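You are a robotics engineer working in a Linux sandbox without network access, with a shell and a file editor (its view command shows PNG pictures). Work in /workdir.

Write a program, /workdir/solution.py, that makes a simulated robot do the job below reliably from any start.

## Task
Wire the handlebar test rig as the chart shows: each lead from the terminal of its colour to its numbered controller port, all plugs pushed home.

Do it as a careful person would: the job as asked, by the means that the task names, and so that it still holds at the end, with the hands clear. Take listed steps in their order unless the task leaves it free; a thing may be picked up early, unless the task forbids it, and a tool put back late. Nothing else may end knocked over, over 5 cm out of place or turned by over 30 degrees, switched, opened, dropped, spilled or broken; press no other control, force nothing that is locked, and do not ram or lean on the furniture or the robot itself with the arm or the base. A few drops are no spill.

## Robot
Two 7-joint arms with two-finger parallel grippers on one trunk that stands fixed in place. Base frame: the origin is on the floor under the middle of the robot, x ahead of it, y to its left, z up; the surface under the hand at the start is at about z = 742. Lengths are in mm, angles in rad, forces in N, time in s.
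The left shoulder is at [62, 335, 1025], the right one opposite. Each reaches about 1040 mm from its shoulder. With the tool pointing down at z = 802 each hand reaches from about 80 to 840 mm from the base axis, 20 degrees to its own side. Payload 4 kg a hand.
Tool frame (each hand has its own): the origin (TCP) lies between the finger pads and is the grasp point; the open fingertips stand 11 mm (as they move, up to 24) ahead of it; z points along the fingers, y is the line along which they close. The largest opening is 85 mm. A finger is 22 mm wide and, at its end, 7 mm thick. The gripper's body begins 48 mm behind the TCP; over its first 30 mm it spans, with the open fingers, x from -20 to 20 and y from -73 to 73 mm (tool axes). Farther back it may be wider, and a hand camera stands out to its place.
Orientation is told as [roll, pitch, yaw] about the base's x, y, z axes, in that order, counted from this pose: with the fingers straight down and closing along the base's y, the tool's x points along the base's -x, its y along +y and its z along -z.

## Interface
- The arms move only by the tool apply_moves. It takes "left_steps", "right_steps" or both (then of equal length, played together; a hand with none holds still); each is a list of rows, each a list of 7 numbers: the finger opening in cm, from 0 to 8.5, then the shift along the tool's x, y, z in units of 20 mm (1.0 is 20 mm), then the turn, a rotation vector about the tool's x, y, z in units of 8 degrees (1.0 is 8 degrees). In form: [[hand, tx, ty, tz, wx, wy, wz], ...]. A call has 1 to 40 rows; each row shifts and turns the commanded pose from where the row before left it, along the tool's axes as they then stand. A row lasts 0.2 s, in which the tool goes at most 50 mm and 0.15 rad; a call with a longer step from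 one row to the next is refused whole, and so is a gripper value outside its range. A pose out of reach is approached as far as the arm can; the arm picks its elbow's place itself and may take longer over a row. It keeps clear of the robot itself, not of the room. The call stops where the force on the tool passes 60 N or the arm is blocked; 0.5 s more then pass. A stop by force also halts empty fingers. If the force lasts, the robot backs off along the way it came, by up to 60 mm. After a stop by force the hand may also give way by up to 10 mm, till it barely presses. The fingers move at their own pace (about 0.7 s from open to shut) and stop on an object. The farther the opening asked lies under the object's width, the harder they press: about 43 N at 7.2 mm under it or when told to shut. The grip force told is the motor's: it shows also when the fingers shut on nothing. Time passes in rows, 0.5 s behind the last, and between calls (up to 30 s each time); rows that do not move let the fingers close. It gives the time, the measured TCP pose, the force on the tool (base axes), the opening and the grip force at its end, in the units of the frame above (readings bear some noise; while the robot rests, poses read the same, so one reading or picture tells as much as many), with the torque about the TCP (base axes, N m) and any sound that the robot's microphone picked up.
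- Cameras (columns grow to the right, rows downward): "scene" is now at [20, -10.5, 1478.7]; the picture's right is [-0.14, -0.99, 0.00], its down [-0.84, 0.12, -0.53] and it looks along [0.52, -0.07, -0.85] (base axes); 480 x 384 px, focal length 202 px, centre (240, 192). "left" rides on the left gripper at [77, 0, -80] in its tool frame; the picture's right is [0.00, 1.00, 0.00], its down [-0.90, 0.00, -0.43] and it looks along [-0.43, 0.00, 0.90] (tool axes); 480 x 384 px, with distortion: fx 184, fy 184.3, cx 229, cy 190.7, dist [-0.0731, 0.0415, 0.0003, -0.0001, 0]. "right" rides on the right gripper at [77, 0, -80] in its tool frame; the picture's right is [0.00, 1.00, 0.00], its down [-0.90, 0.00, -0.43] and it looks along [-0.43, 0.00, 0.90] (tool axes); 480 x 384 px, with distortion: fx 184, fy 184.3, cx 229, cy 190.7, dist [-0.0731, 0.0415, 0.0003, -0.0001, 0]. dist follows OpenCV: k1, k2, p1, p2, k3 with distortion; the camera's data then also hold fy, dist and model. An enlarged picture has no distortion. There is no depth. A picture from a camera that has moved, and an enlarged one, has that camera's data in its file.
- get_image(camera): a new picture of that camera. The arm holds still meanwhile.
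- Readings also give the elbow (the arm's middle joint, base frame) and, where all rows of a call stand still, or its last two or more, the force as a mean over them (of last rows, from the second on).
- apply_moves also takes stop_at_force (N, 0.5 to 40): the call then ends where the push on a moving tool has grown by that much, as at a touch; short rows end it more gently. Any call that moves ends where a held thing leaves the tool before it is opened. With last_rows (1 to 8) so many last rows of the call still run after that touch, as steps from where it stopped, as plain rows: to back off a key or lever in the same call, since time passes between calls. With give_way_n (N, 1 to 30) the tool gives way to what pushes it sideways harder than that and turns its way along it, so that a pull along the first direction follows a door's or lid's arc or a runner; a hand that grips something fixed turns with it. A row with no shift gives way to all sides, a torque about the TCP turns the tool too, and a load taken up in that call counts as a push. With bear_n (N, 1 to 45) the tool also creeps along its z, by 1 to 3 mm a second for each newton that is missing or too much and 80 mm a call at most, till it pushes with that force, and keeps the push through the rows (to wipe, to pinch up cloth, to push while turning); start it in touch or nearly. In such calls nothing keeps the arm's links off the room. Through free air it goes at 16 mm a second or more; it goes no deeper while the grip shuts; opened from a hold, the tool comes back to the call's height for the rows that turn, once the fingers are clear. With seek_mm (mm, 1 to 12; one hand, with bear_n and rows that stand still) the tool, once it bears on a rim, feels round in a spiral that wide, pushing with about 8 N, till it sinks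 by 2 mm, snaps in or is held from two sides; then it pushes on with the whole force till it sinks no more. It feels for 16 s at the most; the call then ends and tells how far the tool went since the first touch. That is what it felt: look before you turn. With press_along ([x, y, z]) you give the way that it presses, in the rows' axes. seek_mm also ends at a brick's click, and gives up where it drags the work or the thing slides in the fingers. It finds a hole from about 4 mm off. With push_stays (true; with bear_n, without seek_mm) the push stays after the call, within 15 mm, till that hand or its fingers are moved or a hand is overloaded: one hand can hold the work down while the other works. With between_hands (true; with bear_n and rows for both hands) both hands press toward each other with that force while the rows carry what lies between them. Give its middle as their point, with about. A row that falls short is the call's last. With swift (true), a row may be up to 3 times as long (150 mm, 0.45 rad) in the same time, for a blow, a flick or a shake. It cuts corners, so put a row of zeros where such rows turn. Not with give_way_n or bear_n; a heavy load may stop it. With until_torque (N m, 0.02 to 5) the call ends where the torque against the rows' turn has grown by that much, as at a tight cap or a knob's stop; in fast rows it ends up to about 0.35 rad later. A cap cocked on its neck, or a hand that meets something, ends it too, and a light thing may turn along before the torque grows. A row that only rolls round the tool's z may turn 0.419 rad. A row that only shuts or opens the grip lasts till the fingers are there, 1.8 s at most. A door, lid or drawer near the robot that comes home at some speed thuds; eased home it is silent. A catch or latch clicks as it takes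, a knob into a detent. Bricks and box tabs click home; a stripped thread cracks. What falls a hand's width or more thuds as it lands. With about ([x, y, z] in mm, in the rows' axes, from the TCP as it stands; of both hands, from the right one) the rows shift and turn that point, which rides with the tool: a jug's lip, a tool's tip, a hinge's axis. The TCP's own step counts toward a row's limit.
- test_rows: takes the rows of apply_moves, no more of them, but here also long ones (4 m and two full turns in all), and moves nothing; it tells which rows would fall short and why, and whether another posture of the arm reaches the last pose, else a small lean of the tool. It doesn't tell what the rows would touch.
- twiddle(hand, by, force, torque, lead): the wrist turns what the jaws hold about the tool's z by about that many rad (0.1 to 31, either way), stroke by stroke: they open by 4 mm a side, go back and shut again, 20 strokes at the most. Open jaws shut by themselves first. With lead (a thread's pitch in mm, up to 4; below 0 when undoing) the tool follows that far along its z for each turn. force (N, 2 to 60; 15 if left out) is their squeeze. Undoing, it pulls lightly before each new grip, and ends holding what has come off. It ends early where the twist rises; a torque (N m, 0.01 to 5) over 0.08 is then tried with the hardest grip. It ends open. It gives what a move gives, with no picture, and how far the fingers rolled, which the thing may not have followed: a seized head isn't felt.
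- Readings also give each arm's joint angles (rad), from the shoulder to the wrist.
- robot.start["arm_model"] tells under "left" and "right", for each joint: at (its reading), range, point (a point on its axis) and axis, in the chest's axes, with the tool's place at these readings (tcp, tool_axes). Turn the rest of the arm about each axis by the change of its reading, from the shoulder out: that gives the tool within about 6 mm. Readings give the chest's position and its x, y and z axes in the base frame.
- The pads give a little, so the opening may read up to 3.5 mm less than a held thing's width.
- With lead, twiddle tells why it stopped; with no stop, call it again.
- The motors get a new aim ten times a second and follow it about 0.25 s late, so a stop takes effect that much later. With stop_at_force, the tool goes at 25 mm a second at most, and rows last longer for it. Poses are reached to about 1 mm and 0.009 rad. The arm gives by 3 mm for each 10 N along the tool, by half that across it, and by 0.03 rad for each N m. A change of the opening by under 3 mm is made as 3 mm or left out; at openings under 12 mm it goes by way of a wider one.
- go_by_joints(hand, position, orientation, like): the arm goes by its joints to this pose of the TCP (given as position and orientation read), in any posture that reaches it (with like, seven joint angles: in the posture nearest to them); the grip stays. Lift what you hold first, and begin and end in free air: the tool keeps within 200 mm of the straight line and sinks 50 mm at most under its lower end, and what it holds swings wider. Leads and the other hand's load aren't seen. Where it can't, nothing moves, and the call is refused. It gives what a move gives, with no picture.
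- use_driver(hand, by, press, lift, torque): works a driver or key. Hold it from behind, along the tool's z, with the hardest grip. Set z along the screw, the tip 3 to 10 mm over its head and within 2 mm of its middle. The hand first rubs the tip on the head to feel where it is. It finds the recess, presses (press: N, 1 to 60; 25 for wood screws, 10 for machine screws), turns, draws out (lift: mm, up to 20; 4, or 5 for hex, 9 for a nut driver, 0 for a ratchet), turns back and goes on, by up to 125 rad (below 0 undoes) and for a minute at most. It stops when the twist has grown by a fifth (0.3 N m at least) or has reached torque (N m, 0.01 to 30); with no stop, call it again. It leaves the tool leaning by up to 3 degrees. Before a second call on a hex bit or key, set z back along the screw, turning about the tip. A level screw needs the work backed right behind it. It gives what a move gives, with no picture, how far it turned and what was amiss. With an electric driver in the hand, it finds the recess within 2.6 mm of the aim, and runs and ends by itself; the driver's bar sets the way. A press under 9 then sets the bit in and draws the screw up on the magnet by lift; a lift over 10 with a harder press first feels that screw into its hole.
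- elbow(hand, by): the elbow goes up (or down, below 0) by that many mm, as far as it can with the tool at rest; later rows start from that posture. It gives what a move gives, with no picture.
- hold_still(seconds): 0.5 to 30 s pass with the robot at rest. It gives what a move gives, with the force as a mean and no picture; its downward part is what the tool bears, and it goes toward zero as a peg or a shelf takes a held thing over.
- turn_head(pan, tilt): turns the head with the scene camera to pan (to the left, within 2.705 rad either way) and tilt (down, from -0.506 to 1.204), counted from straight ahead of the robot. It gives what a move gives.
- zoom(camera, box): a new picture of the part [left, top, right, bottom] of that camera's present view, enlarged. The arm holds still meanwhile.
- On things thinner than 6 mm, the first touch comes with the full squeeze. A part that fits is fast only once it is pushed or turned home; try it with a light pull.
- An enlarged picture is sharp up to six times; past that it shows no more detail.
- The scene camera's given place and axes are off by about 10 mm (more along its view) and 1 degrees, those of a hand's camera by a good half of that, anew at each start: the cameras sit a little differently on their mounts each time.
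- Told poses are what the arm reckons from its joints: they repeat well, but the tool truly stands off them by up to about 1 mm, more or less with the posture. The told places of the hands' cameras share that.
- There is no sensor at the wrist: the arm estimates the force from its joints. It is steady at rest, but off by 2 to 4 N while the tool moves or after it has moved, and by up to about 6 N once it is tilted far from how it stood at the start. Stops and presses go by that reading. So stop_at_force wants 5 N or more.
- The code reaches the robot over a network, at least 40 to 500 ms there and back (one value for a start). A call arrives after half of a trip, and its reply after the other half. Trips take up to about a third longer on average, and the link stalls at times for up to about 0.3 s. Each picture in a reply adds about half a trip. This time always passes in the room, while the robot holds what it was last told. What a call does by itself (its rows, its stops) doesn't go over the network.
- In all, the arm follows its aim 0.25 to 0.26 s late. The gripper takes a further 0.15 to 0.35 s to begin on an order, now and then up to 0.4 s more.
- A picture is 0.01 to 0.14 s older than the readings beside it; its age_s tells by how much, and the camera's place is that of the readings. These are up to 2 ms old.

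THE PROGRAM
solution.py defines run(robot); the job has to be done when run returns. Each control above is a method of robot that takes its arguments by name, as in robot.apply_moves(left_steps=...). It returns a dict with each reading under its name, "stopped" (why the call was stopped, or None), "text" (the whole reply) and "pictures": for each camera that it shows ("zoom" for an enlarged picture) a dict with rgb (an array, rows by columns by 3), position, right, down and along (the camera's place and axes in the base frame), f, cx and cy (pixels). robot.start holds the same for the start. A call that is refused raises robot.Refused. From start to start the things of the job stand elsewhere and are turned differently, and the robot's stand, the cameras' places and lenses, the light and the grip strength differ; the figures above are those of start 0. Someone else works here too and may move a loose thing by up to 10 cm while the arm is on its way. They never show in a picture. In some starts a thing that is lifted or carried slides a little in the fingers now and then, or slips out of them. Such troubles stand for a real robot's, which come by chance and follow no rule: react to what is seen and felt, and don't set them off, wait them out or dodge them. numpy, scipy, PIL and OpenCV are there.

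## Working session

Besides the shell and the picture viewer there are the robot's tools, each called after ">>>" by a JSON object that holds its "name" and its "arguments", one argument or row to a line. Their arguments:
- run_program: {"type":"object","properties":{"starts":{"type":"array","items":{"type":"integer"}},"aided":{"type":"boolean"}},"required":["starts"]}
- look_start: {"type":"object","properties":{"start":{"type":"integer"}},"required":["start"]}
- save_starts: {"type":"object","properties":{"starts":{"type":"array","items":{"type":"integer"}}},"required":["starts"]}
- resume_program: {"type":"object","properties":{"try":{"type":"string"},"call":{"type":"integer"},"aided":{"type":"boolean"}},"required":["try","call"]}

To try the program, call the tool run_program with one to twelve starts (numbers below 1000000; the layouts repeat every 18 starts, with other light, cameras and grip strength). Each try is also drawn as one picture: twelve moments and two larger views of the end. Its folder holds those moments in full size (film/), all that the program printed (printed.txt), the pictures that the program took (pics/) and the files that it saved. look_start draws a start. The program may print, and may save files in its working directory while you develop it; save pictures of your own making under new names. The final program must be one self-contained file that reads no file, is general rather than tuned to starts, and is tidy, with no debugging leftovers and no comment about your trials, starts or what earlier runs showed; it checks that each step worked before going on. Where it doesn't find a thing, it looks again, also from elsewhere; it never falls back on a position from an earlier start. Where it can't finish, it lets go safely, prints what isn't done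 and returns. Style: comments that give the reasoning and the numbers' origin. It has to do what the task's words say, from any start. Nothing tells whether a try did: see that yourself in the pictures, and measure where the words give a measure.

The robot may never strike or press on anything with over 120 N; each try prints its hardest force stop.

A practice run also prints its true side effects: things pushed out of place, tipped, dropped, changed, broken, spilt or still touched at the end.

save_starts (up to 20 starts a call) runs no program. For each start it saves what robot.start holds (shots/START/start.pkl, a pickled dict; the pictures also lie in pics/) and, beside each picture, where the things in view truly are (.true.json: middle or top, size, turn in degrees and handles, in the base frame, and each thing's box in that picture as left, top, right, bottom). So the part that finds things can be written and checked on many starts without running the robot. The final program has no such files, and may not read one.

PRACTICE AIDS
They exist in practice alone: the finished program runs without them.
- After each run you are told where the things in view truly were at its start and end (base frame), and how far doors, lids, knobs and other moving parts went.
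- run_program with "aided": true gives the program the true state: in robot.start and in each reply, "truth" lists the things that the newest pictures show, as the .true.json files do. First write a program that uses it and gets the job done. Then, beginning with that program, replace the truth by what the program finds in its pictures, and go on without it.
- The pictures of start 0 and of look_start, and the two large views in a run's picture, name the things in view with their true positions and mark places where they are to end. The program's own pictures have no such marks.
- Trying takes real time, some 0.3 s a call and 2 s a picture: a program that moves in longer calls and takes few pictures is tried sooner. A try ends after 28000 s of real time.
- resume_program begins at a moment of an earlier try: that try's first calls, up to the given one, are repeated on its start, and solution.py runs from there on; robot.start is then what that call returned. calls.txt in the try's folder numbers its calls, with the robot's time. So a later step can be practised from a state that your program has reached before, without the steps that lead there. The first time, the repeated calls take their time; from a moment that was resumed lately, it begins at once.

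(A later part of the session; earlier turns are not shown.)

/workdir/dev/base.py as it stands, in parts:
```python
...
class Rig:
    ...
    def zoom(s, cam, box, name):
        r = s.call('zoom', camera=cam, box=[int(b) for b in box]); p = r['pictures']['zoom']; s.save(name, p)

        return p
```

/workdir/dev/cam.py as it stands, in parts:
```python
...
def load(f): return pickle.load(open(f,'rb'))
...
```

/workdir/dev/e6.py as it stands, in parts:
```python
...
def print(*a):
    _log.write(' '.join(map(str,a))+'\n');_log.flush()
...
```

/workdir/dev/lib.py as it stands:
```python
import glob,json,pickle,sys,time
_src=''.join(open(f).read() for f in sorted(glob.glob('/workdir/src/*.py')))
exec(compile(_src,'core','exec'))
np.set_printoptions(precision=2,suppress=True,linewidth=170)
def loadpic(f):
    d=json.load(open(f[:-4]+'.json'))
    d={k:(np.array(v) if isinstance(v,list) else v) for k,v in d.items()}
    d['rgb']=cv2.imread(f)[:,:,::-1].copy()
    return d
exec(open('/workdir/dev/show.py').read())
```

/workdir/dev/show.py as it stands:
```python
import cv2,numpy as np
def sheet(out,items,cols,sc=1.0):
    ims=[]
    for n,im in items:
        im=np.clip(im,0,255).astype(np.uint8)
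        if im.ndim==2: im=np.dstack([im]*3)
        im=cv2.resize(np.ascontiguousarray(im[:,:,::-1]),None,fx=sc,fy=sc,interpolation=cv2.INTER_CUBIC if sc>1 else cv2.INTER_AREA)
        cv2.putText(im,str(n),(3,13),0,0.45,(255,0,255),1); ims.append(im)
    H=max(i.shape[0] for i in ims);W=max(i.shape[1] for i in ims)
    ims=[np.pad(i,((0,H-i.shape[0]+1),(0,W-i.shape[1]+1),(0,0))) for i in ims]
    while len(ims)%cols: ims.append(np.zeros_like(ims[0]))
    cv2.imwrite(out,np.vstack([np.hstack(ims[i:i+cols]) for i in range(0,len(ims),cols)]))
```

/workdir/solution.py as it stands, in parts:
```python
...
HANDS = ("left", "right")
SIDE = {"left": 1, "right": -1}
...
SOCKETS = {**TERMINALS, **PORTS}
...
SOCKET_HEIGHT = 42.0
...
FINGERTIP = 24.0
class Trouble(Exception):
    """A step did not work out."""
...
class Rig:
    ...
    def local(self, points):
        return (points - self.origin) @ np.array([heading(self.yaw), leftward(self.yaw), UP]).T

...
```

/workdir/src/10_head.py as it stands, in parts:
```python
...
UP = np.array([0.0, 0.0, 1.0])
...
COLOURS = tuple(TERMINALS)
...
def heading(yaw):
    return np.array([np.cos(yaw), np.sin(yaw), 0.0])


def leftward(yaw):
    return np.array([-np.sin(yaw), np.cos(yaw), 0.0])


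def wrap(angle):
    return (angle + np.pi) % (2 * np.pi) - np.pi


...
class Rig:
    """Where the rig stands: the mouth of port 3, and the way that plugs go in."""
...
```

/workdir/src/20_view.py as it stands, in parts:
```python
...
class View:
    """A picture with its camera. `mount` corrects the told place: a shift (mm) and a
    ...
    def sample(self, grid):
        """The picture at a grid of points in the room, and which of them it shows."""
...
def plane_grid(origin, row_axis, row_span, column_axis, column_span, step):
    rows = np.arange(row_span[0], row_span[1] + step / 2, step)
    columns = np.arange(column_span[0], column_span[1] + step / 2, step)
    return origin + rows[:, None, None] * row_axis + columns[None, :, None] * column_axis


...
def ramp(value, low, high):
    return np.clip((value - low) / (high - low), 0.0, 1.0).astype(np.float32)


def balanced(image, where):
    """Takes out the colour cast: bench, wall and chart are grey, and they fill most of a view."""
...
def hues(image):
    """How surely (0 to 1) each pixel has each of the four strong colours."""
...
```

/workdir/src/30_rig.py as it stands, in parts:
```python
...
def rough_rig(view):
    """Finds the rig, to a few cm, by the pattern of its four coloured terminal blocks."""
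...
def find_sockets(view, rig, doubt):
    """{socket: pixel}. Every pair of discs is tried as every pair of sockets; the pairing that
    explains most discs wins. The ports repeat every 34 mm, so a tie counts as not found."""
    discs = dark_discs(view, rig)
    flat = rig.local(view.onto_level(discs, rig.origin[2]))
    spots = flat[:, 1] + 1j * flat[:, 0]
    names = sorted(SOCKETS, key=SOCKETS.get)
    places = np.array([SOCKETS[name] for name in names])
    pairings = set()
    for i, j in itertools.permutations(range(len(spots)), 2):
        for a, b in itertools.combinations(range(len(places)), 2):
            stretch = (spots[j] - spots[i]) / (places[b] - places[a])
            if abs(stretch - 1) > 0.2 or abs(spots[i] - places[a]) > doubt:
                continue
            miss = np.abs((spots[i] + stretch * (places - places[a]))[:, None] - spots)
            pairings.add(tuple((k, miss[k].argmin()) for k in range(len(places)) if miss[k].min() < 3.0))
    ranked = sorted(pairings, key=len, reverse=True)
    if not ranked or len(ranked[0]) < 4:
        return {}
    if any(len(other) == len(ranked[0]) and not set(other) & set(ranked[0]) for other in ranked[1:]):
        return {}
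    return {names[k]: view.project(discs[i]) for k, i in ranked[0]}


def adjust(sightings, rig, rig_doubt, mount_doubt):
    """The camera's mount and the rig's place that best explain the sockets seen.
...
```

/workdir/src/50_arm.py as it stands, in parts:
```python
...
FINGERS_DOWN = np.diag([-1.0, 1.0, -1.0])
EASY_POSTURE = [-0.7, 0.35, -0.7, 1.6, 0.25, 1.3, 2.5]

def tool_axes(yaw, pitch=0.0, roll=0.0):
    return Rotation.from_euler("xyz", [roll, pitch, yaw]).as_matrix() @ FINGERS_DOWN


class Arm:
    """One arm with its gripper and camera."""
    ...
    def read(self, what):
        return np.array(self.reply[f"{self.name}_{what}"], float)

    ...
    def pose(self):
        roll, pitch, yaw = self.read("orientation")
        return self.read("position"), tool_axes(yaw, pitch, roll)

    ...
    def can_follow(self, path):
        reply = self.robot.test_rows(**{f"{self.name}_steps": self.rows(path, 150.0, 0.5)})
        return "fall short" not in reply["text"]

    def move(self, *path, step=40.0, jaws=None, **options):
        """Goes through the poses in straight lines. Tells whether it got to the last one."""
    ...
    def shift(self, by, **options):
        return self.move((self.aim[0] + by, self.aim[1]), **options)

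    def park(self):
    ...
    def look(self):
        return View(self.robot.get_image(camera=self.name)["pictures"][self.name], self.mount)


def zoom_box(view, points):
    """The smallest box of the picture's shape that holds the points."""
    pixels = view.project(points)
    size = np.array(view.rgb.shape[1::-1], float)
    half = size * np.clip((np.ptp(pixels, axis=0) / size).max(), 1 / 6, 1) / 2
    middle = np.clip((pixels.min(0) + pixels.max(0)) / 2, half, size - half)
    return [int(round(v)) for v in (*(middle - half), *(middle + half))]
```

View /workdir/v/a.png

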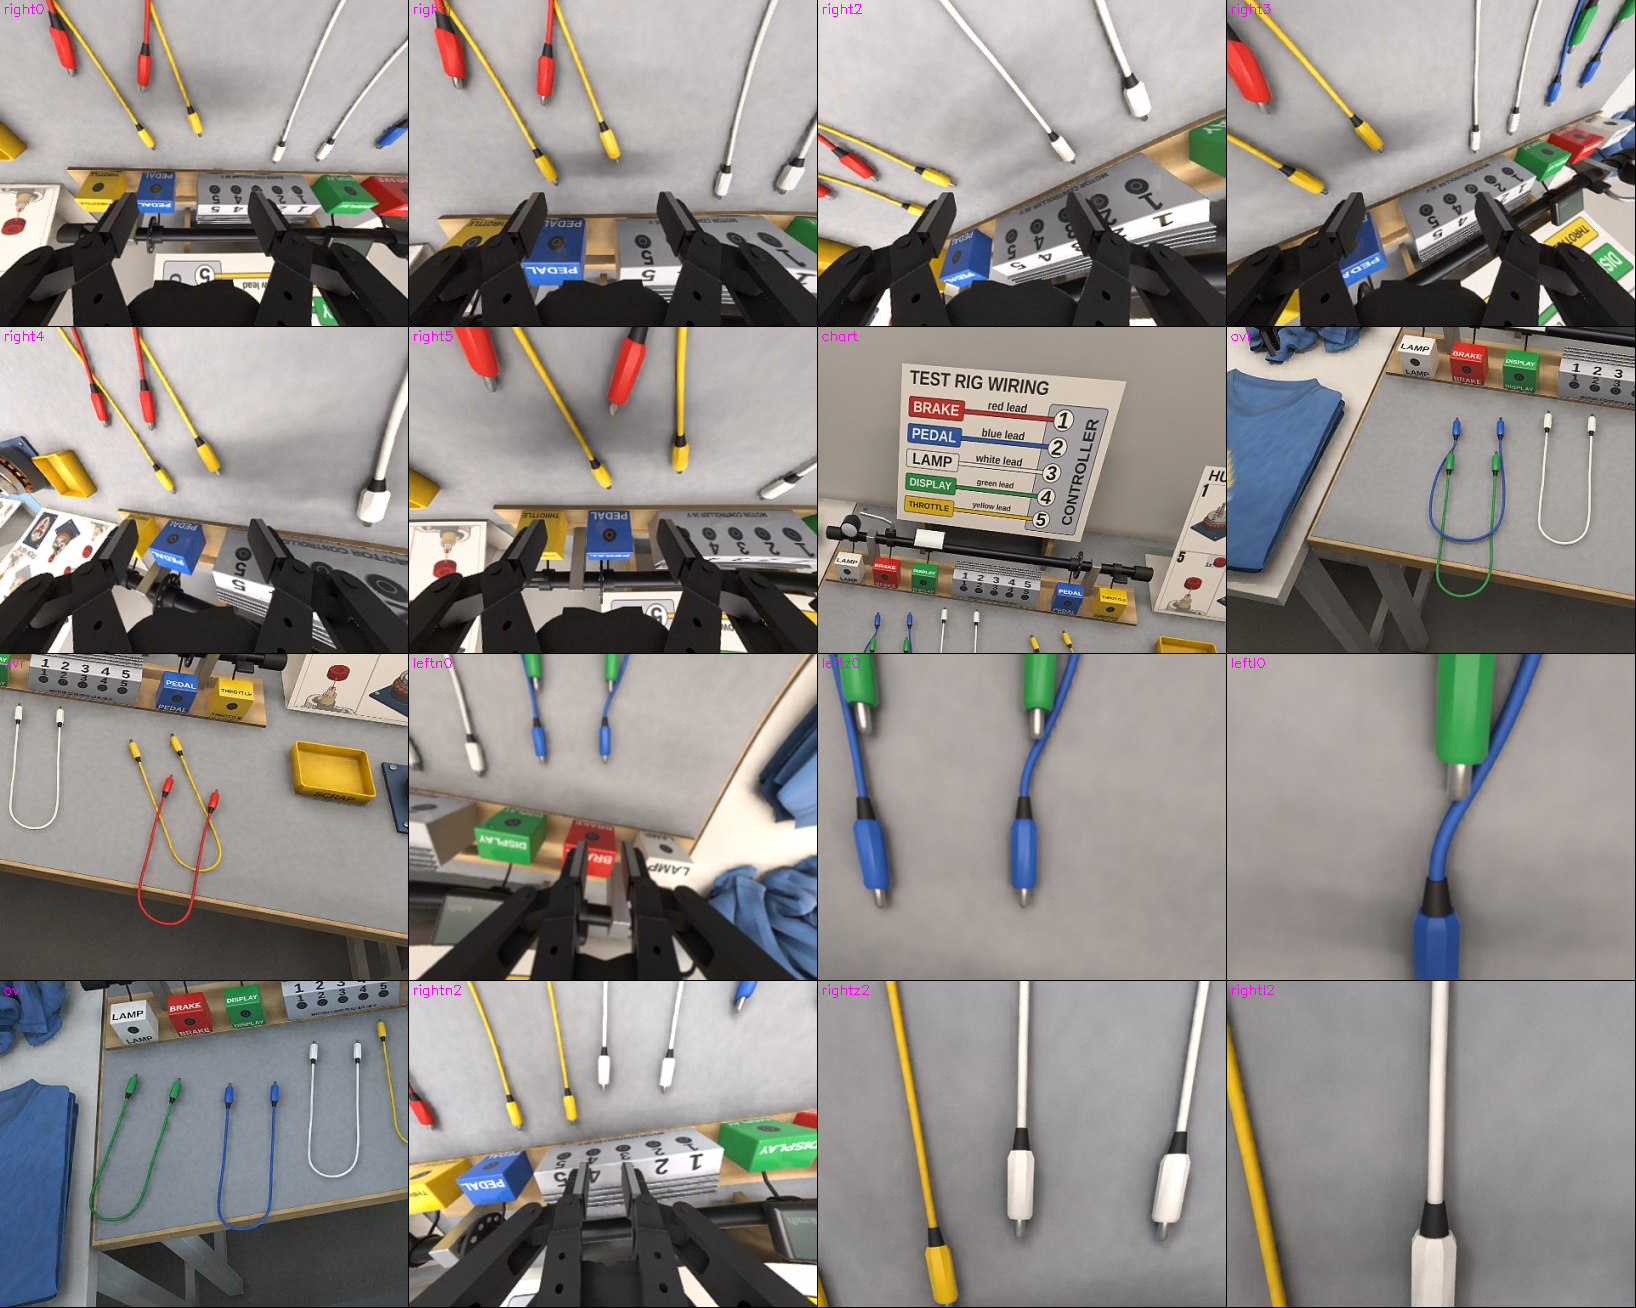

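```bash
cd /workdir; cat > src/40_leads.py <<'EOF'


# ---------------------------------------------------------------- finding the plugs

PLUG_RADIUS = 6.0
PIN_TIP, BODY_FRONT, BODY_REAR, BOOT_END = 24.0, 14.0, -16.0, -24.0


@dataclass
class Plug:
    colour: str
    centre: np.ndarray
    yaw: float
    score: float = 1.0

    def point(self, along, left=0.0, up=0.0):
        return self.centre + along * heading(self.yaw) + left * leftward(self.yaw) + up * UP


class Plan:
    """A picture redrawn as seen from straight above, for things at one level."""

    def __init__(self, view, origin, yaw, ahead, across, step):
        self.view, self.step = view, step
        self.grid = plane_grid(origin, heading(yaw), ahead, leftward(yaw), across, step)
        image, self.shown = view.sample(self.grid)
        self.image = image = balanced(image, self.shown)
        top = image.max(-1)
        coarse = cv2.resize(top, None, fx=step / 2, fy=step / 2, interpolation=cv2.INTER_AREA)
        ground = cv2.medianBlur(np.clip(coarse, 0, 255).astype(np.uint8), 25).astype(np.float32)
        ground = cv2.resize(cv2.GaussianBlur(ground, (0, 0), 2), top.shape[::-1]) + 5
        self.maps = hues(image)
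        coloured = np.max(list(self.maps.values()), axis=0)
        self.maps["white"] = ramp(image.min(-1) / ground, 1.03, 1.18) * (1 - coloured)
        self.maps["dark"] = ramp(top / ground, 0.75, 0.5) * (1 - coloured)
        for name in self.maps:
            self.maps[name] *= self.shown

    def values(self, layer, points):
        index = [(points - self.grid[0, 0]) @ (axis - self.grid[0, 0]) / self.step ** 2
                 for axis in (self.grid[1, 0], self.grid[0, 1])]
        return ndimage.map_coordinates(layer, index, order=1)

    def patch(self, name, centres, yaws, along, across):
        """Mean of a map over a set of points in the frame of each of many trial plugs."""
        a, b = (v.ravel() for v in np.meshgrid(along, across))
        cos, sin = np.cos(yaws)[..., None], np.sin(yaws)[..., None]
        offsets = np.stack([a * cos - b * sin, a * sin + b * cos, 0 * a * cos], -1)
        return self.values(self.maps[name], centres[..., None, :] + offsets).mean(-1)

    def likeness(self, colour, centres, yaws):
        """How much like a plug (0 to 1): a coloured body, bare beside and ahead, a black boot."""
        def part(name, along, across):
            return self.patch(name, centres, yaws, along, across)
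        body = part(colour, np.linspace(-13, 11, 7), [-3.5, 0, 3.5])
        beside = part(colour, np.linspace(-20, 12, 5), [-10, 10])
        ahead = part(colour, [21, 24], [-4, 4])
        boot = part("dark", [-22, -20], [-1, 1])
        return np.clip(body - 0.7 * beside - 0.3 * ahead, 0, 1) * (0.25 + 0.75 * boot)

    def plugs(self, colour):
        """Everything that looks like a plug of this colour, the likeliest first."""
        size = int(9 / self.step) | 1
        thick = cv2.blur(self.maps[colour], (size, size))
        thick -= cv2.blur(self.maps[colour], (4 * size + 1, 4 * size + 1))
        seeds = np.argwhere((thick > 0.35) & (thick == ndimage.maximum_filter(thick, 2 * size)))
        found = []
        for row, column in seeds:
            plug = Plug(colour, self.grid[row, column], 0.0)
            yaws = np.radians(np.arange(0, 360, 8))[:, None]
            slide = np.arange(-14, 15, 2.0)[:, None]
            centres = plug.centre + slide * np.stack([np.cos(yaws), np.sin(yaws), 0 * yaws], -1)
            scores = self.likeness(colour, centres, yaws)
            k, j = np.unravel_index(scores.argmax(), scores.shape)
            if scores[k, j] > 0.25:
                found.append(self.refine(Plug(colour, centres[k, j], yaws[k, 0])))
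        kept = []
        for plug in sorted(found, key=lambda p: -p.score):
            if plug.score > 0.4 and all(np.linalg.norm(plug.centre - other.centre) > 11 for other in kept):
                kept.append(plug)
        return kept

    def refine(self, plug):
        """Centres the plug on its outline, which is symmetric from whatever side it is seen."""
        across = np.arange(-9, 9.1, 0.5)
        stations = np.r_[-22:-18.9:1, -13:10.1:1]
        along = np.arange(-30, 24.1, 0.5)
        for _ in range(4):
            points = plug.point(stations[:, None, None], across[None, :, None])
            weight = np.where(stations[:, None] < BODY_REAR, self.values(self.maps["dark"], points) * (np.abs(across) < 6),
                              self.values(self.maps[plug.colour], points)) + 1e-3
            slope, offset = np.polyfit(stations, weight @ across / weight.sum(1), 1, w=np.sqrt(weight.sum(1)))
            plug = Plug(plug.colour, plug.point(0, offset), wrap(plug.yaw + np.arctan(slope)))
            points = plug.point(along[:, None, None], np.array([-4.5, -3.5, 3.5, 4.5])[None, :, None])
            weight = self.values(self.maps[plug.colour], points).mean(1) * (np.abs(along + 1) < 21) + 1e-3
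            plug.centre = plug.point(weight @ along / weight.sum() - (BODY_FRONT + BODY_REAR) / 2)
        plug.score = float(self.likeness(plug.colour, plug.centre, np.array(plug.yaw)))
        return plug
EOF
cat > dev/t2.py <<'EOF'
exec(open('dev/lib.py').read())
items=[]
for run in sorted(glob.glob('runs/009*')):
    D=pickle.load(open(run+'/D.pkl','rb'))
    rig=Rig(D['leftcal'][1],D['leftcal'][2])
    truth=[t for t in D['scene'][1] if 'plug' in t['name']]
    S=[]
    for k in ('chart','ovl','ovr'):
        so=find_sockets(View(D[k][0]),rig,45)
        if so:S.append((D[k][0],so))
    m,_,e=adjust(S,rig,0.05,12); print(run,[len(s[1]) for s in S],m,e)
    for k in D:
        if not(k.startswith('ov') or k[-2] in 'nzl' and k[-1].isdigit()): continue
        v=View(D[k][0],m if k.startswith('ov') else D[k[:-2]+'cal'][0])
        t0=time.time()
        P=Plan(v,rig.point(0,0,-36),rig.yaw,(-400,-5),(-480,520),1.0)
        o=[]
        for c in COLOURS:
            for p in P.plugs(c):
                t=min((t for t in truth if t['name'].startswith(c)),key=lambda t:np.linalg.norm(t['centre']-p.centre))
                d=p.centre-t['centre']
                o.append('%s%.2f(%.1f,%.1f,%.0f)'%(c[0],p.score,d@heading(p.yaw),d@leftward(p.yaw),np.degrees(wrap(p.yaw-np.radians(t['yaw']+90)))))
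        print(' ',k,' '.join(o),round(time.time()-t0,1))
        if k=='ovl': items+=[(k,P.image[:,400:]),(k,255*np.dstack([P.maps['white'],P.maps['green']+P.maps['blue'],P.maps['dark']])[:,400:])]
sheet('v/a.png',items,2,0.9)
EOF
python3 dev/t2.py
```

```text
runs/009_start1 [4, 6, 7] [-0.45 -0.69  0.48 -0.    0.01 -0.  ] 0.0716340011389237
  ovl w1.00(3.3,0.9,0) w1.00(2.5,1.1,-1) g0.93(1.6,1.5,1) g0.88(1.4,1.2,-0) b0.95(1.3,0.8,0) b0.91(1.7,1.2,0) 0.4
  ovr w1.00(3.3,1.0,1) w1.00(2.6,1.1,-0) r0.87(-0.2,1.1,-2) r0.74(0.7,0.8,-0) y0.99(1.1,1.1,-2) y0.99(1.3,1.3,-2) 0.3
  leftn0 w1.00(1.4,-1.5,-5) b1.00(-0.1,0.7,-0) b1.00(0.2,1.0,-1) 0.3
  leftz0 b1.00(-0.0,0.8,-1) b1.00(0.4,1.2,-2) 0.3
  leftl0  0.2
  leftn1 w1.00(1.5,-0.2,-3) w1.00(1.2,-0.9,-4) b1.00(0.3,1.3,1) b1.00(0.7,1.3,-0) 0.3
  leftz1 w1.00(1.1,0.0,-3) b1.00(0.1,1.1,1) b1.00(0.6,1.3,-0) 0.2
  leftl1  0.3
  leftn2 w1.00(1.1,1.2,-0) w1.00(0.7,0.4,-3) b1.00(0.5,1.7,1) b1.00(-0.0,1.4,1) 0.2
  leftz2 w1.00(0.9,1.1,-0) w1.00(0.1,0.6,-3) b1.00(0.5,1.7,1) 0.1
  leftl2  0.2
  rightn0 w0.43(-136.0,331.7,154) r1.00(1.5,2.3,-0) r1.00(0.7,1.8,-1) y0.97(3.6,0.5,1) y0.97(4.1,1.2,3) 0.2
  rightz0 r1.00(1.0,1.8,-1) r1.00(1.9,2.4,1) 0.2
  rightl0 r0.53(-1.5,1.3,-1) 0.1
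  rightn1 w1.00(5.6,4.1,3) r1.00(0.6,0.9,-2) r1.00(1.5,1.2,-0) y1.00(2.6,-0.1,0) y0.99(3.0,0.7,1) 0.2
  rightz1 r1.00(0.8,0.9,-2) r1.00(1.8,1.2,-1) y1.00(3.0,0.7,2) 0.2
  rightl1  0.1
  rightn2 w1.00(2.5,2.7,3) w1.00(1.6,1.9,0) b1.00(2.2,2.1,1) y1.00(-0.2,0.5,-0) y0.49(1.1,-0.2,-178) 0.2
  rightz2 w1.00(2.5,2.6,3) w1.00(1.6,1.6,0) 0.1
  rightl2 w0.65(0.0,1.4,-0) 0.1
runs/009_start12 [8, 8, 7] [ 3.36 -0.73  0.68  0.    0.01  0.  ] 0.07542820400296668
  ovl w1.00(2.7,-0.7,-1) w1.00(3.0,0.2,0) g0.90(1.2,0.1,0) g0.89(0.8,-0.2,1) b0.92(1.5,-0.1,1) b0.92(1.6,0.4,2) y0.93(1.4,0.1,-1) 0.4
  ovr w1.00(2.8,-0.7,-1) w1.00(3.2,0.3,-0) r0.90(1.6,0.1,-1) r0.87(2.2,0.0,-2) y0.92(1.4,0.0,-1) y0.92(1.8,0.0,-1) 0.4
  leftn0 w0.47(412.6,103.7,71) w0.45(-94.3,-342.7,-163) g1.00(-0.1,-0.4,0) g1.00(-0.3,-0.7,-1) b1.00(1.4,-0.5,-3) b0.97(1.1,4.3,-3) 0.2
  leftz0 g1.00(0.1,-0.2,-1) g1.00(-0.1,-0.5,-1) 0.2
  leftl0 g1.00(1.3,-0.0,-1) 0.1
  leftn1 w1.00(1.4,-2.1,-5) b1.00(0.3,0.2,-0) b1.00(0.2,-0.3,-0) 0.2
  leftz1 g0.40(1.3,0.1,178) b1.00(0.6,0.3,-1) b1.00(0.5,-0.2,-0) 0.2
  leftl1 b1.00(1.2,-0.3,-0) 0.1
  leftn2 w1.00(0.6,-2.1,-4) w1.00(0.8,-0.1,-1) b1.00(0.1,0.3,1) b1.00(-0.1,-0.3,1) y1.00(-0.2,0.2,-2) y0.52(4.6,5.1,-29) 0.2
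  leftz2 w1.00(0.7,-1.8,-3) w1.00(0.9,0.0,-1) 0.1
  leftl2 w1.00(1.9,0.2,0) 0.1
  rightn0 r1.00(1.1,-0.3,-0) r1.00(0.2,-0.2,1) y0.99(-0.3,-0.5,2) y0.48(5.9,-6.2,28) 0.2
  rightz0 r1.00(1.1,-0.3,0) r1.00(0.3,-0.0,3) y0.49(144.4,179.8,-142) 0.2
  rightl0 r0.44(-1.9,0.1,-0) 0.1
  rightn1 w1.00(0.3,1.3,6) w1.00(0.9,3.3,6) r1.00(1.4,0.3,-2) r1.00(0.8,0.1,-1) y1.00(0.6,-0.3,0) y1.00(-0.1,-0.1,1) 0.3
  rightz1 r1.00(1.1,0.1,-2) y1.00(0.7,-0.2,0) y1.00(0.2,0.1,2) 0.2
  rightl1 y0.45(-2.1,-0.2,-0) 0.1
  rightn2 w1.00(0.8,-1.1,0) w0.94(1.1,0.7,3) r0.98(0.9,0.3,-1) b1.00(-0.0,-0.3,1) y1.00(0.6,-0.4,-0) y1.00(1.0,-0.1,-1) 0.2
  rightz2 w1.00(0.8,-1.0,1) w1.00(1.0,0.8,4) y1.00(0.8,-0.5,-1) 0.2
  rightl2 w0.44(-1.4,-0.5,0) y0.62(-1.1,2.2,-6) 0.1
runs/009_start13 [4, 8, 7] [ 5.08 -4.58 -2.93 -0.01  0.   -0.02] 0.0702764402228256
  ovl w1.00(3.8,-1.0,-1) w1.00(3.4,-1.0,-1) g1.00(1.3,-1.3,2) g0.99(1.5,-1.4,2) b0.92(1.5,-1.1,1) b0.90(1.4,-1.9,1) y0.99(3.2,-0.8,0) 0.4
  ovr w1.00(3.8,-1.0,-0) w1.00(3.5,-1.1,-1) r0.92(3.4,-0.3,-2) r0.89(3.8,-0.4,-1) y0.99(3.6,-0.7,-0) y0.98(3.2,-0.8,-0) 0.4
  leftn0 g1.00(1.5,-0.8,-1) g1.00(1.6,-1.0,-0) b1.00(1.6,-1.0,-1) 0.2
  leftz0 g1.00(1.9,-0.8,-2) g1.00(1.8,-1.1,-1) 0.2
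  leftl0  0.1
  leftn1 w1.00(4.6,-4.4,-6) w1.00(3.5,-3.6,-7) g1.00(1.1,-1.3,1) g1.00(1.0,-1.6,1) g0.42(41.9,1.1,-177) b1.00(1.7,-1.3,-1) b1.00(1.6,-2.0,-1) y0.75(3.4,-2.6,-4) y0.54(37.9,2.8,175) 0.2
  leftz1 g1.00(1.0,-1.1,1) b1.00(1.6,-1.0,-2) b1.00(1.4,-1.7,-1) b0.42(40.5,-2.6,-177) 0.2
  leftl1  0.2
  leftn2 w1.00(2.3,-2.8,-4) w1.00(1.5,-2.0,-2) y1.00(1.9,-1.3,-1) y0.98(2.2,-1.1,-2) 0.2
  leftz2 w1.00(1.4,-1.8,-2) w1.00(2.2,-2.6,-4) 0.1
  leftl2 w0.51(-1.8,-1.6,-4) 0.1
  rightn0 r1.00(1.6,-1.1,1) r1.00(1.1,-0.7,0) y1.00(0.8,-1.7,2) 0.2
  rightz0 r1.00(1.0,-0.7,-1) r1.00(1.5,-1.0,2) 0.2
  rightl0 r0.49(-2.2,-0.6,-1) 0.1
  rightn1 w1.00(1.0,-0.4,2) w1.00(0.9,0.1,3) r1.00(2.1,0.2,-2) r1.00(1.4,0.9,-5) y1.00(1.4,-0.6,0) y1.00(1.1,-1.0,1) 0.2
  rightz1 y1.00(1.5,-0.5,0) y1.00(1.2,-0.7,1) 0.2
  rightl1 y0.45(-1.6,-0.1,1) 0.1
  rightn2 w1.00(2.0,-0.5,-1) w1.00(1.9,-0.2,1) r0.95(2.2,1.2,-4) y1.00(2.1,0.6,-2) y1.00(1.9,-0.1,-0) 0.2
  rightz2 w1.00(2.1,-0.3,-1) w1.00(1.9,-0.1,2) y1.00(1.9,0.1,-1) 0.2
  rightl2 w0.45(-0.9,0.1,-1) 0.1
```

View /workdir/v/a.png

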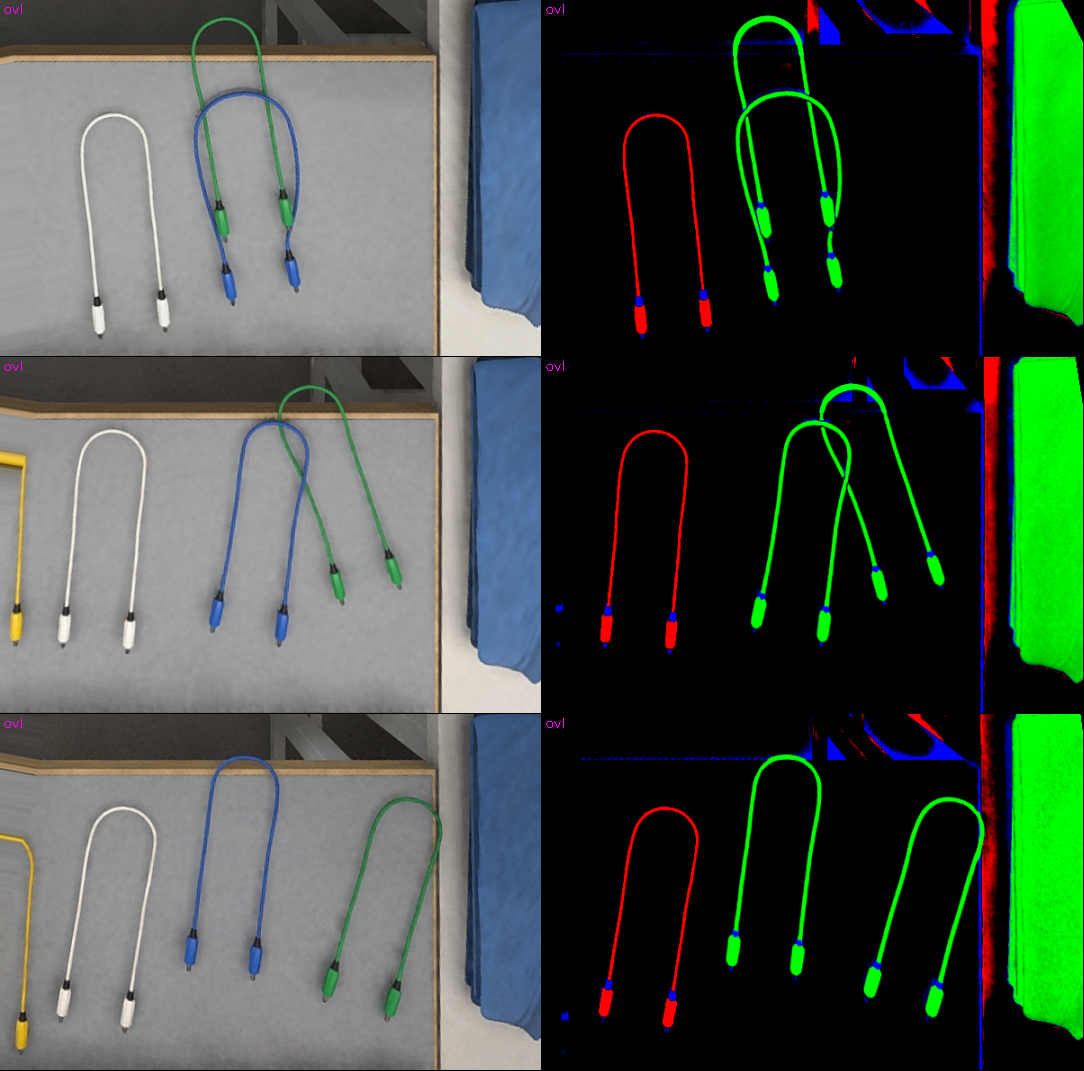

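```bash
cd /workdir; python3 - <<'EOF'
s=open('src/30_rig.py').read()
s=s.replace("    if not ranked or len(ranked[0]) < 4:","    if not ranked or len(ranked[0]) < (3 if doubt < 17 else 4):")
s+='''

def read_chart(view, rig):
    """{colour: port}, or None. Each coloured line on the chart runs level to the circle of its
    port, and the circles count from the top. White shows no line, so its row is the one left."""
    grid = plane_grid(rig.point(200, 0), -UP, (-520, -60), -leftward(rig.yaw), (-330, 330), 1.5)
    image, shown = view.sample(grid)
    ends = {}
    for colour, strength in hues(balanced(image, shown)).items():
        parts, _ = ndimage.label(ndimage.binary_closing(strength * shown > 0.5, np.ones((1, 5))))
        lines = [(k + 1, box) for k, box in enumerate(ndimage.find_objects(parts))
                 if box[1].stop - box[1].start > max(80, 3 * (box[0].stop - box[0].start))]
        if len(lines) != 1:
            return None
        label, (_, columns) = lines[0]
        ends[colour] = np.array([np.nonzero(parts[:, columns.stop - 8:columns.stop] == label)[0].mean(), columns.stop])
    heights = np.sort([end[0] for end in ends.values()])
    pitch = np.median(np.diff(heights))
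    rows = {colour: int(round((end[0] - heights[0]) / pitch)) for colour, end in ends.items()}
    if len(set(rows.values())) < 4 or max(rows.values()) > 4:
        return None
    slope, first = np.polyfit(list(rows.values()), list(ends.values()), 1)

    def circle(row):
        y, x = first + row * slope
        return cv2.getRectSubPix(image.min(-1), (int(pitch), int(0.8 * pitch)), (x + 0.45 * pitch, y)).ravel()

    typical = np.mean([circle(row) for row in rows.values()], axis=0)
    free = [row for row in range(max(rows.values()) - 4, 5) if row not in rows.values()]
    rows["white"] = max(free, key=lambda row: np.corrcoef(circle(row), typical)[0, 1])
    return {colour: row - min(rows.values()) + 1 for colour, row in rows.items()}
'''
open('src/30_rig.py','w').write(s)
s=open('src/40_leads.py').read()
s=s.replace("plug.score > 0.4 and","plug.score > 0.55 and")
open('src/40_leads.py','w').write(s)
s=open('src/50_arm.py').read()
s=s.replace('''

def zoom_box''','''
    def look_at(self, points):
        """An enlarged picture of the points. The camera's pose follows from the tool's."""
        position, axes = self.pose
        right, down, along = CAMERA_AXES @ axes.T
        whole = dict(self.robot.start["pictures"][self.name],
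                     position=position + axes @ CAMERA_PLACE, right=right, down=down, along=along)
        reply = self.robot.zoom(camera=self.name, box=zoom_box(View(whole, self.mount), points))
        return View(reply["pictures"]["zoom"], self.mount)


def zoom_box''')
s=s.replace("EASY_POSTURE =","CAMERA_PLACE = np.array([77.0, 0.0, -80.0])\nCAMERA_AXES = np.array([[0.0, 1.0, 0.0], [-0.903, 0.0, -0.43], [-0.43, 0.0, 0.903]])\nEASY_POSTURE =")
open('src/50_arm.py','w').write(s)
EOF
cat > src/60_job.py <<'EOF'


# ---------------------------------------------------------------- the job

GRIP_AT = -3.0
TIP_IN_HAND = np.array([GRIP_AT - PIN_TIP, 0.0, FINGERTIP + 1.0 - PLUG_RADIUS])
CARRY = 70.0
HOVER = 115.0


class Job:
    def __init__(self, robot):
        self.robot = robot
        self.arms = [Arm(robot, name) for name in HANDS]
        self.wired = {}

    def scene_zoom(self, points):
        reply = self.robot.zoom(camera="scene", box=zoom_box(self.scene, np.array(points)))
        return View(reply["pictures"]["zoom"], self.scene_mount)

    def survey(self):
        for arm in self.arms:
            arm.park()
        self.scene_mount = np.zeros(6)
        self.scene = View(self.robot.get_image(camera="scene")["pictures"]["scene"])
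        rig = rough_rig(self.scene)
        view = self.scene_zoom([rig.point(i, l, u) for i, u in ((100, 60), (220, 450)) for l in (-260, 300)])
        self.chart = read_chart(view, rig)
        log("chart", self.chart)
        for arm in self.arms:
            self.calibrate(arm, rig)
            rig = arm.rig
            arm.park()
        self.rig = rig = Rig(np.mean([a.rig.origin for a in self.arms], axis=0), np.mean([a.rig.yaw for a in self.arms]))
        sightings = [(view.picture, find_sockets(view, rig, 45)) for view in self.bench_views()]
        self.scene_mount, _, miss = adjust([s for s in sightings if s[1]], rig, 0.05, 12.0)
        self.scene = View(self.scene.picture, self.scene_mount)
        log("scene", self.scene_mount, miss)

    def calibrate(self, arm, rough):
        side, sightings, rig = SIDE[arm.name], [], rough
        for left, yaw, pitch, roll, reach in ((70, 0, -35, 0, 130), (40, 40, -25, 0, 90), (90, 5, -20, 25, 90),
                                              (90, 5, -20, -25, 90), (110, 0, -8, 0, 90), (140, -10, -45, 0, 90)):
            axes = tool_axes(rig.yaw + side * np.radians(yaw), np.radians(pitch), np.radians(roll))
            arm.move((rig.point(0, side * left) - reach * axes[:, 2], axes), jaws=85.0)
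            view = arm.look()
            seen = find_sockets(view, rig, 16 if sightings else 50)
            if seen:
                sightings.append((view.picture, seen))
                arm.mount, rig, miss = adjust(sightings, rough, 50.0, 6.0)
            log("cal", arm.name, len(seen), arm.mount[:3], rig.origin, np.degrees(rig.yaw), miss)
        arm.rig = rig

    def bench_views(self):
        return [self.scene_zoom([self.rig.point(i, l, -SOCKET_HEIGHT) for i in (-380, 50) for l in span])
                for span in ((-30, 520), (-460, 90))]

    def overview(self):
        for arm in self.arms:
            arm.park()
        level = self.rig.point(0, 0, PLUG_RADIUS - SOCKET_HEIGHT)
        self.plans = [Plan(view, level, self.rig.yaw, (-400, 20), span, 1.0)
                      for view, span in zip(self.bench_views(), ((-60, 600), (-540, 120)))]
        self.loose = {}
        for colour in COLOURS:
            kept = []
            for plug in sorted((p for plan in self.plans for p in plan.plugs(colour)), key=lambda p: -p.score):
                if self.rig.local(plug.centre)[0] < -12 and all(np.linalg.norm(plug.centre - o.centre) > 11 for o in kept):
                    kept.append(plug)
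            self.loose[colour] = kept[:2 - list(self.wired.values()).count(colour)]
        log("loose", {c: [(*np.round(self.rig.local(p.centre)[:2]).astype(int).tolist(), int(np.degrees(p.yaw)), round(p.score, 2)) for p in ps] for c, ps in self.loose.items() if ps})

    def grasp_pose(self, arm, plug, up=0.0):
        return np.r_[plug.point(GRIP_AT)[:2], arm.rig.bench + FINGERTIP + 1.0 + up], tool_axes(plug.yaw)

    def socket_pose(self, arm, socket, depth, up=0.0):
        axes = tool_axes(arm.rig.yaw)
        return arm.rig.point(depth, SOCKETS[socket], up) - axes @ TIP_IN_HAND, axes

    def feasible(self, arm, plug, socket):
        return arm.can_follow([self.grasp_pose(arm, plug, HOVER), self.grasp_pose(arm, plug), self.grasp_pose(arm, plug, CARRY),
                               self.socket_pose(arm, socket, -10, 30), self.socket_pose(arm, socket, 35)])

    def pick(self, arm, plug):
        above, axes = self.grasp_pose(arm, plug, HOVER)
        lookout = above + 50 * heading(plug.yaw)
        lookout -= max(0.0, arm.rig.local(lookout)[0] + 10) * heading(arm.rig.yaw)
        arm.move((lookout, axes), jaws=24.0, step=48.0)
        view = arm.look_at(np.array([plug.point(a, l) for a in (-60, 50) for l in (-55, 55)]))
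        plan = Plan(view, np.r_[plug.centre[:2], arm.rig.bench + PLUG_RADIUS], plug.yaw, (-90, 80), (-90, 90), 0.5)
        near = [p for p in plan.plugs(plug.colour) if np.linalg.norm(p.centre - plug.centre) < 35]
        if not near:
            raise Trouble("the plug is no longer there")
        plug = min(near, key=lambda p: np.linalg.norm(p.centre - plug.centre))
        log("pick", arm.name, plug)
        arm.move(self.grasp_pose(arm, plug, CARRY), self.grasp_pose(arm, plug, 20))
        arm.move(self.grasp_pose(arm, plug, -5), step=4.0, stop_at_force=5)
        touch = arm.pose[0][2] - FINGERTIP - arm.rig.bench
        arm.move(self.grasp_pose(arm, plug, touch))
        arm.shift(0, jaws=0.0)
        log("touch", touch, "opening", arm.read("opening"))
        if not 10.5 < arm.read("opening") < 13.5:
            arm.shift(0, jaws=24.0)
            raise Trouble("the fingers did not close on the plug")
        self.look_in_hand(arm)
        if not arm.shift(CARRY * UP, step=10.0, stop_at_force=12):
            log("lift stopped", arm.reply["stopped"])

    def look_in_hand(self, arm):
        position, axes = arm.pose
        return arm.look_at(position + np.array([[x, y, 19.0] for x in (-50, 30) for y in (-20, 20)]) @ axes.T)

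    def insert(self, arm, socket):
        if not arm.move(self.socket_pose(arm, socket, -14, 30), self.socket_pose(arm, socket, -10), step=10.0, stop_at_force=12):
            log("carry stopped", arm.reply["stopped"], arm.read("wrist_force"))
            arm.shift(0, jaws=24.0)
            raise Trouble("carry")
        self.look_in_hand(arm)
        for depth in range(5, 36, 5):
            arm.move(self.socket_pose(arm, socket, depth), step=3.0)
            position, axes = arm.pose
            tip = arm.rig.local(position + axes @ TIP_IN_HAND) - [0, SOCKETS[socket], 0]
            force = -arm.read("wrist_force") @ heading(arm.rig.yaw)
            log("push", depth, tip, round(force, 1), arm.reply.get("heard"))
            if arm.reply.get("heard") or force > 45:
                break
        self.look_in_hand(arm)
        arm.move(arm.pose)
        arm.shift(0, jaws=21.0)
        arm.shift(50 * UP - 10 * heading(arm.rig.yaw), step=15.0)
        arm.look_at(np.array([arm.rig.point(i, SOCKETS[socket] + l) for i in (-50, 10) for l in (-25, 25)]))

    def relay(self, plug, socket):
        for arm in self.arms:
            spot = Plug(plug.colour, np.array([self.rig.origin[0] - 130, 0.0, plug.centre[2]]), 0.0)
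            path = [self.grasp_pose(arm, plug, HOVER), self.grasp_pose(arm, plug), self.grasp_pose(arm, plug, CARRY), self.grasp_pose(arm, spot, CARRY), self.grasp_pose(arm, spot)]
            if arm.can_follow(path):
                log("relay", arm.name)
                self.pick(arm, plug)
                arm.move(self.grasp_pose(arm, spot, CARRY), self.grasp_pose(arm, spot, 1), step=10.0, stop_at_force=12)
                arm.shift(0, jaws=24.0)
                arm.shift(CARRY * UP)
                return
        raise Trouble("no arm reaches")

    def step(self, colour):
        sockets = sorted((s for s in (colour, self.chart[colour]) if s not in self.wired), key=SOCKETS.get)
        plugs = sorted(self.loose[colour], key=lambda p: self.rig.local(p.centre)[1])
        if len(plugs) < len(sockets):
            raise Trouble("plug not seen")
        k = -1 if np.mean([SOCKETS[s] - self.rig.local(p.centre)[1] for s, p in zip(sockets, plugs)]) > 0 else 0
        plug, socket = plugs[k], sockets[k]
        middle = (plug.centre[1] + self.rig.socket(socket)[1]) / 2
        for arm in self.arms if middle > 0 else self.arms[::-1]:
            if self.feasible(arm, plug, socket):
                log("=== ", colour, socket, arm.name, arm.reply["clock"])
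                self.pick(arm, plug)
                self.insert(arm, socket)
                self.wired[socket] = colour
                return
        self.relay(plug, socket)


def run(robot):
    job = Job(robot)
    job.survey()
    for colour in ("blue", "yellow", "green", "red", "white"):
        for _ in range(5):
            if list(job.wired.values()).count(colour) == 2:
                break
            job.overview()
            try:
                job.step(colour)
            except Trouble as trouble:
                log("TROUBLE", trouble)
    job.overview()
EOF
cat > dev/debug.py <<'EOF'


import pickle as _pickle, traceback as _tb
np.set_printoptions(precision=2, suppress=True, linewidth=200, legacy='1.25')
_log = open('log.txt', 'w')
_REC = []
def log(*a):
    _log.write('[%d] ' % _Spy.n + ' '.join(('%.2f' % x if isinstance(x, float) else str(x)) for x in a) + '\n'); _log.flush()
class _Spy:
    n = 0
    def __init__(s, r):
        s._r = r; s.start = r.start; s.Refused = r.Refused; s.state = {}
    def __getattr__(s, name):
        def f(**k):
            r = getattr(s._r, name)(**k)
            if name != 'test_rows': _Spy.n += 1
            s.state.update({a: b for a, b in r.items() if a.split('_')[0] in ('left', 'right', 'clock')})
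            if r.get('heard') and 'snap' not in str(r.get('heard')): log('HEARD', r['heard'])
            if r.get('stopped') and 'as much as was asked' not in r['stopped']: log('STOP', r['stopped'])
            if name != 'test_rows' and 'out of reach' in r['text']: log('SHORT', [l for l in r['text'].split('\n') if 'out of reach' in l][0][-120:])
            if r.get('pictures'):
                import inspect
                who = [x.function for x in inspect.stack()[1:5]]
                for c, p in r['pictures'].items():
                    _REC.append(dict(n=_Spy.n, cam=k.get('camera'), who=who, state=dict(s.state), truth=r.get('truth'),
                                     pic={a: b for a, b in p.items() if a != 'rgb'}, jpg=cv2.imencode('.png', p['rgb'])[1]))
            return r
        return f
_run = run
_JOBS = []
_init = Job.__init__
def _init2(self, robot):
    _JOBS.append(self); _init(self, robot)
Job.__init__ = _init2
def run(robot):
    try:
        _run(_Spy(robot))
    except Exception:
        log(_tb.format_exc()); print('CRASH')
    j = _JOBS[0]
    cal = {a.name: (a.mount, a.rig and (a.rig.origin, a.rig.yaw)) for a in j.arms}
    cal['scene'] = (getattr(j, 'scene_mount', None), getattr(j, 'rig', None) and (j.rig.origin, j.rig.yaw))
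    _pickle.dump(dict(rec=_REC, cal=cal), open('rec.pkl', 'wb'))
EOF
cat >> dev/lib.py <<'EOF'
def log(*a): print(*a)
def loadrun(run):
    D=pickle.load(open(run+'/rec.pkl','rb'))
    for r in D['rec']:
        r['pic']['rgb']=cv2.imdecode(r.pop('jpg'),1)
        m=D['cal'][r['cam']][0]
        r['view']=View(r['pic'],np.zeros(6) if m is None else m)
    D['rig']={k:Rig(*v[1]) for k,v in D['cal'].items() if v[1]}
    return D
EOF
cat > mk.sh <<'EOF'
#!/bin/bash
cd /workdir; cat src/*.py dev/debug.py > solution.py; python3 -m py_compile solution.py; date
EOF
chmod +x mk.sh; ./mk.sh; python3 - <<'EOF'
exec(open('dev/lib.py').read())
for run in sorted(glob.glob('runs/009*')):
    D=pickle.load(open(run+'/D.pkl','rb'))
    print(read_chart(View(D['chart'][0]),rough_rig(View(D['scene'][0]))))
EOF
```

```text
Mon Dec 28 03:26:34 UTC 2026
None
{'red': 1, 'yellow': 5, 'green': 4, 'blue': 2, 'white': 3}
None
```

>>> {"name": "run_program", "arguments": {
  "starts": [2],
  "aided": true
}}

```text
start 2: the program ran to its end; ended at 438 s after 252 calls; force stops 0; side effects: none; picture: runs/010_start2/film.png
truly, at the start (base frame, mm): white rig lead middle [439.0, -96.0, 745.0]; white lead plug middle [537.0, -6.0, 748.0], turned -63.0 degrees; white lead plug middle [570.0, -70.0, 748.0], turned -63.0 degrees; red rig lead middle [438.0, -278.0, 745.0]; red lead plug middle [570.0, -263.0, 748.0], turned -95.0 degrees; red lead plug middle [559.0, -333.0, 748.0], turned -100.0 degrees; green rig lead middle [440.0, 224.0, 745.0]; green lead plug middle [569.0, 259.0, 748.0], turned -91.0 degrees; green lead plug middle [568.0, 187.0, 748.0], turned -91.0 degrees; blue rig lead middle [343.0, 72.0, 744.0]; blue lead plug middle [469.0, 118.0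, 748.0], turned -86.0 degrees; blue lead plug middle [474.0, 46.0, 748.0], turned -86.0 degrees; yellow rig lead middle [440.0, -201.0, 745.0]; yellow lead plug middle [548.0, -122.0, 748.0], turned -69.0 degrees; yellow lead plug middle [572.0, -188.0, 748.0], turned -74.0 degrees; scrap tray middle [552.0, -469.0, 756.0], turned -90.0 degrees
truly, at the end (base frame, mm): white rig lead middle [439.0, -97.0, 745.0]; white lead plug middle [537.0, -9.0, 748.0], turned -65.0 degrees; white lead plug middle [570.0, -70.0, 748.0], turned -63.0 degrees; red rig lead middle [480.0, -34.0, 754.0]; red lead plug middle [618.0, -20.0, 750.0], turned 129.0 degrees; red lead plug middle [549.0, 38.0, 748.0], turned 111.0 degrees; green rig lead middle [503.0, 5.0, 762.0]; green lead plug middle [623.0, 99.0, 784.0], turned -90.0 degrees; green lead plug middle [623.0, -94.0, 784.0], turned -91.0 degrees; blue rig lead middle [505.0, -116.0, 764.0]; blue lead plug middle [623.0, -27.0, 783.0], turned -90.0 degrees; blue lead plug middle [623.0, -220.0, 784.0], turned -92.0 degrees; yellow rig lead middle [536.0, -179.0, 776.0]; yellow lead plug middle [623.0, -128.0, 784.0], turned -91.0 degrees; yellow lead plug middle [623.0, -310.0, 784.0], turned -93.0 degrees; folded blue t-shirt middle [406.0, 514.0, 769.0], turned -89.0 degrees
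```

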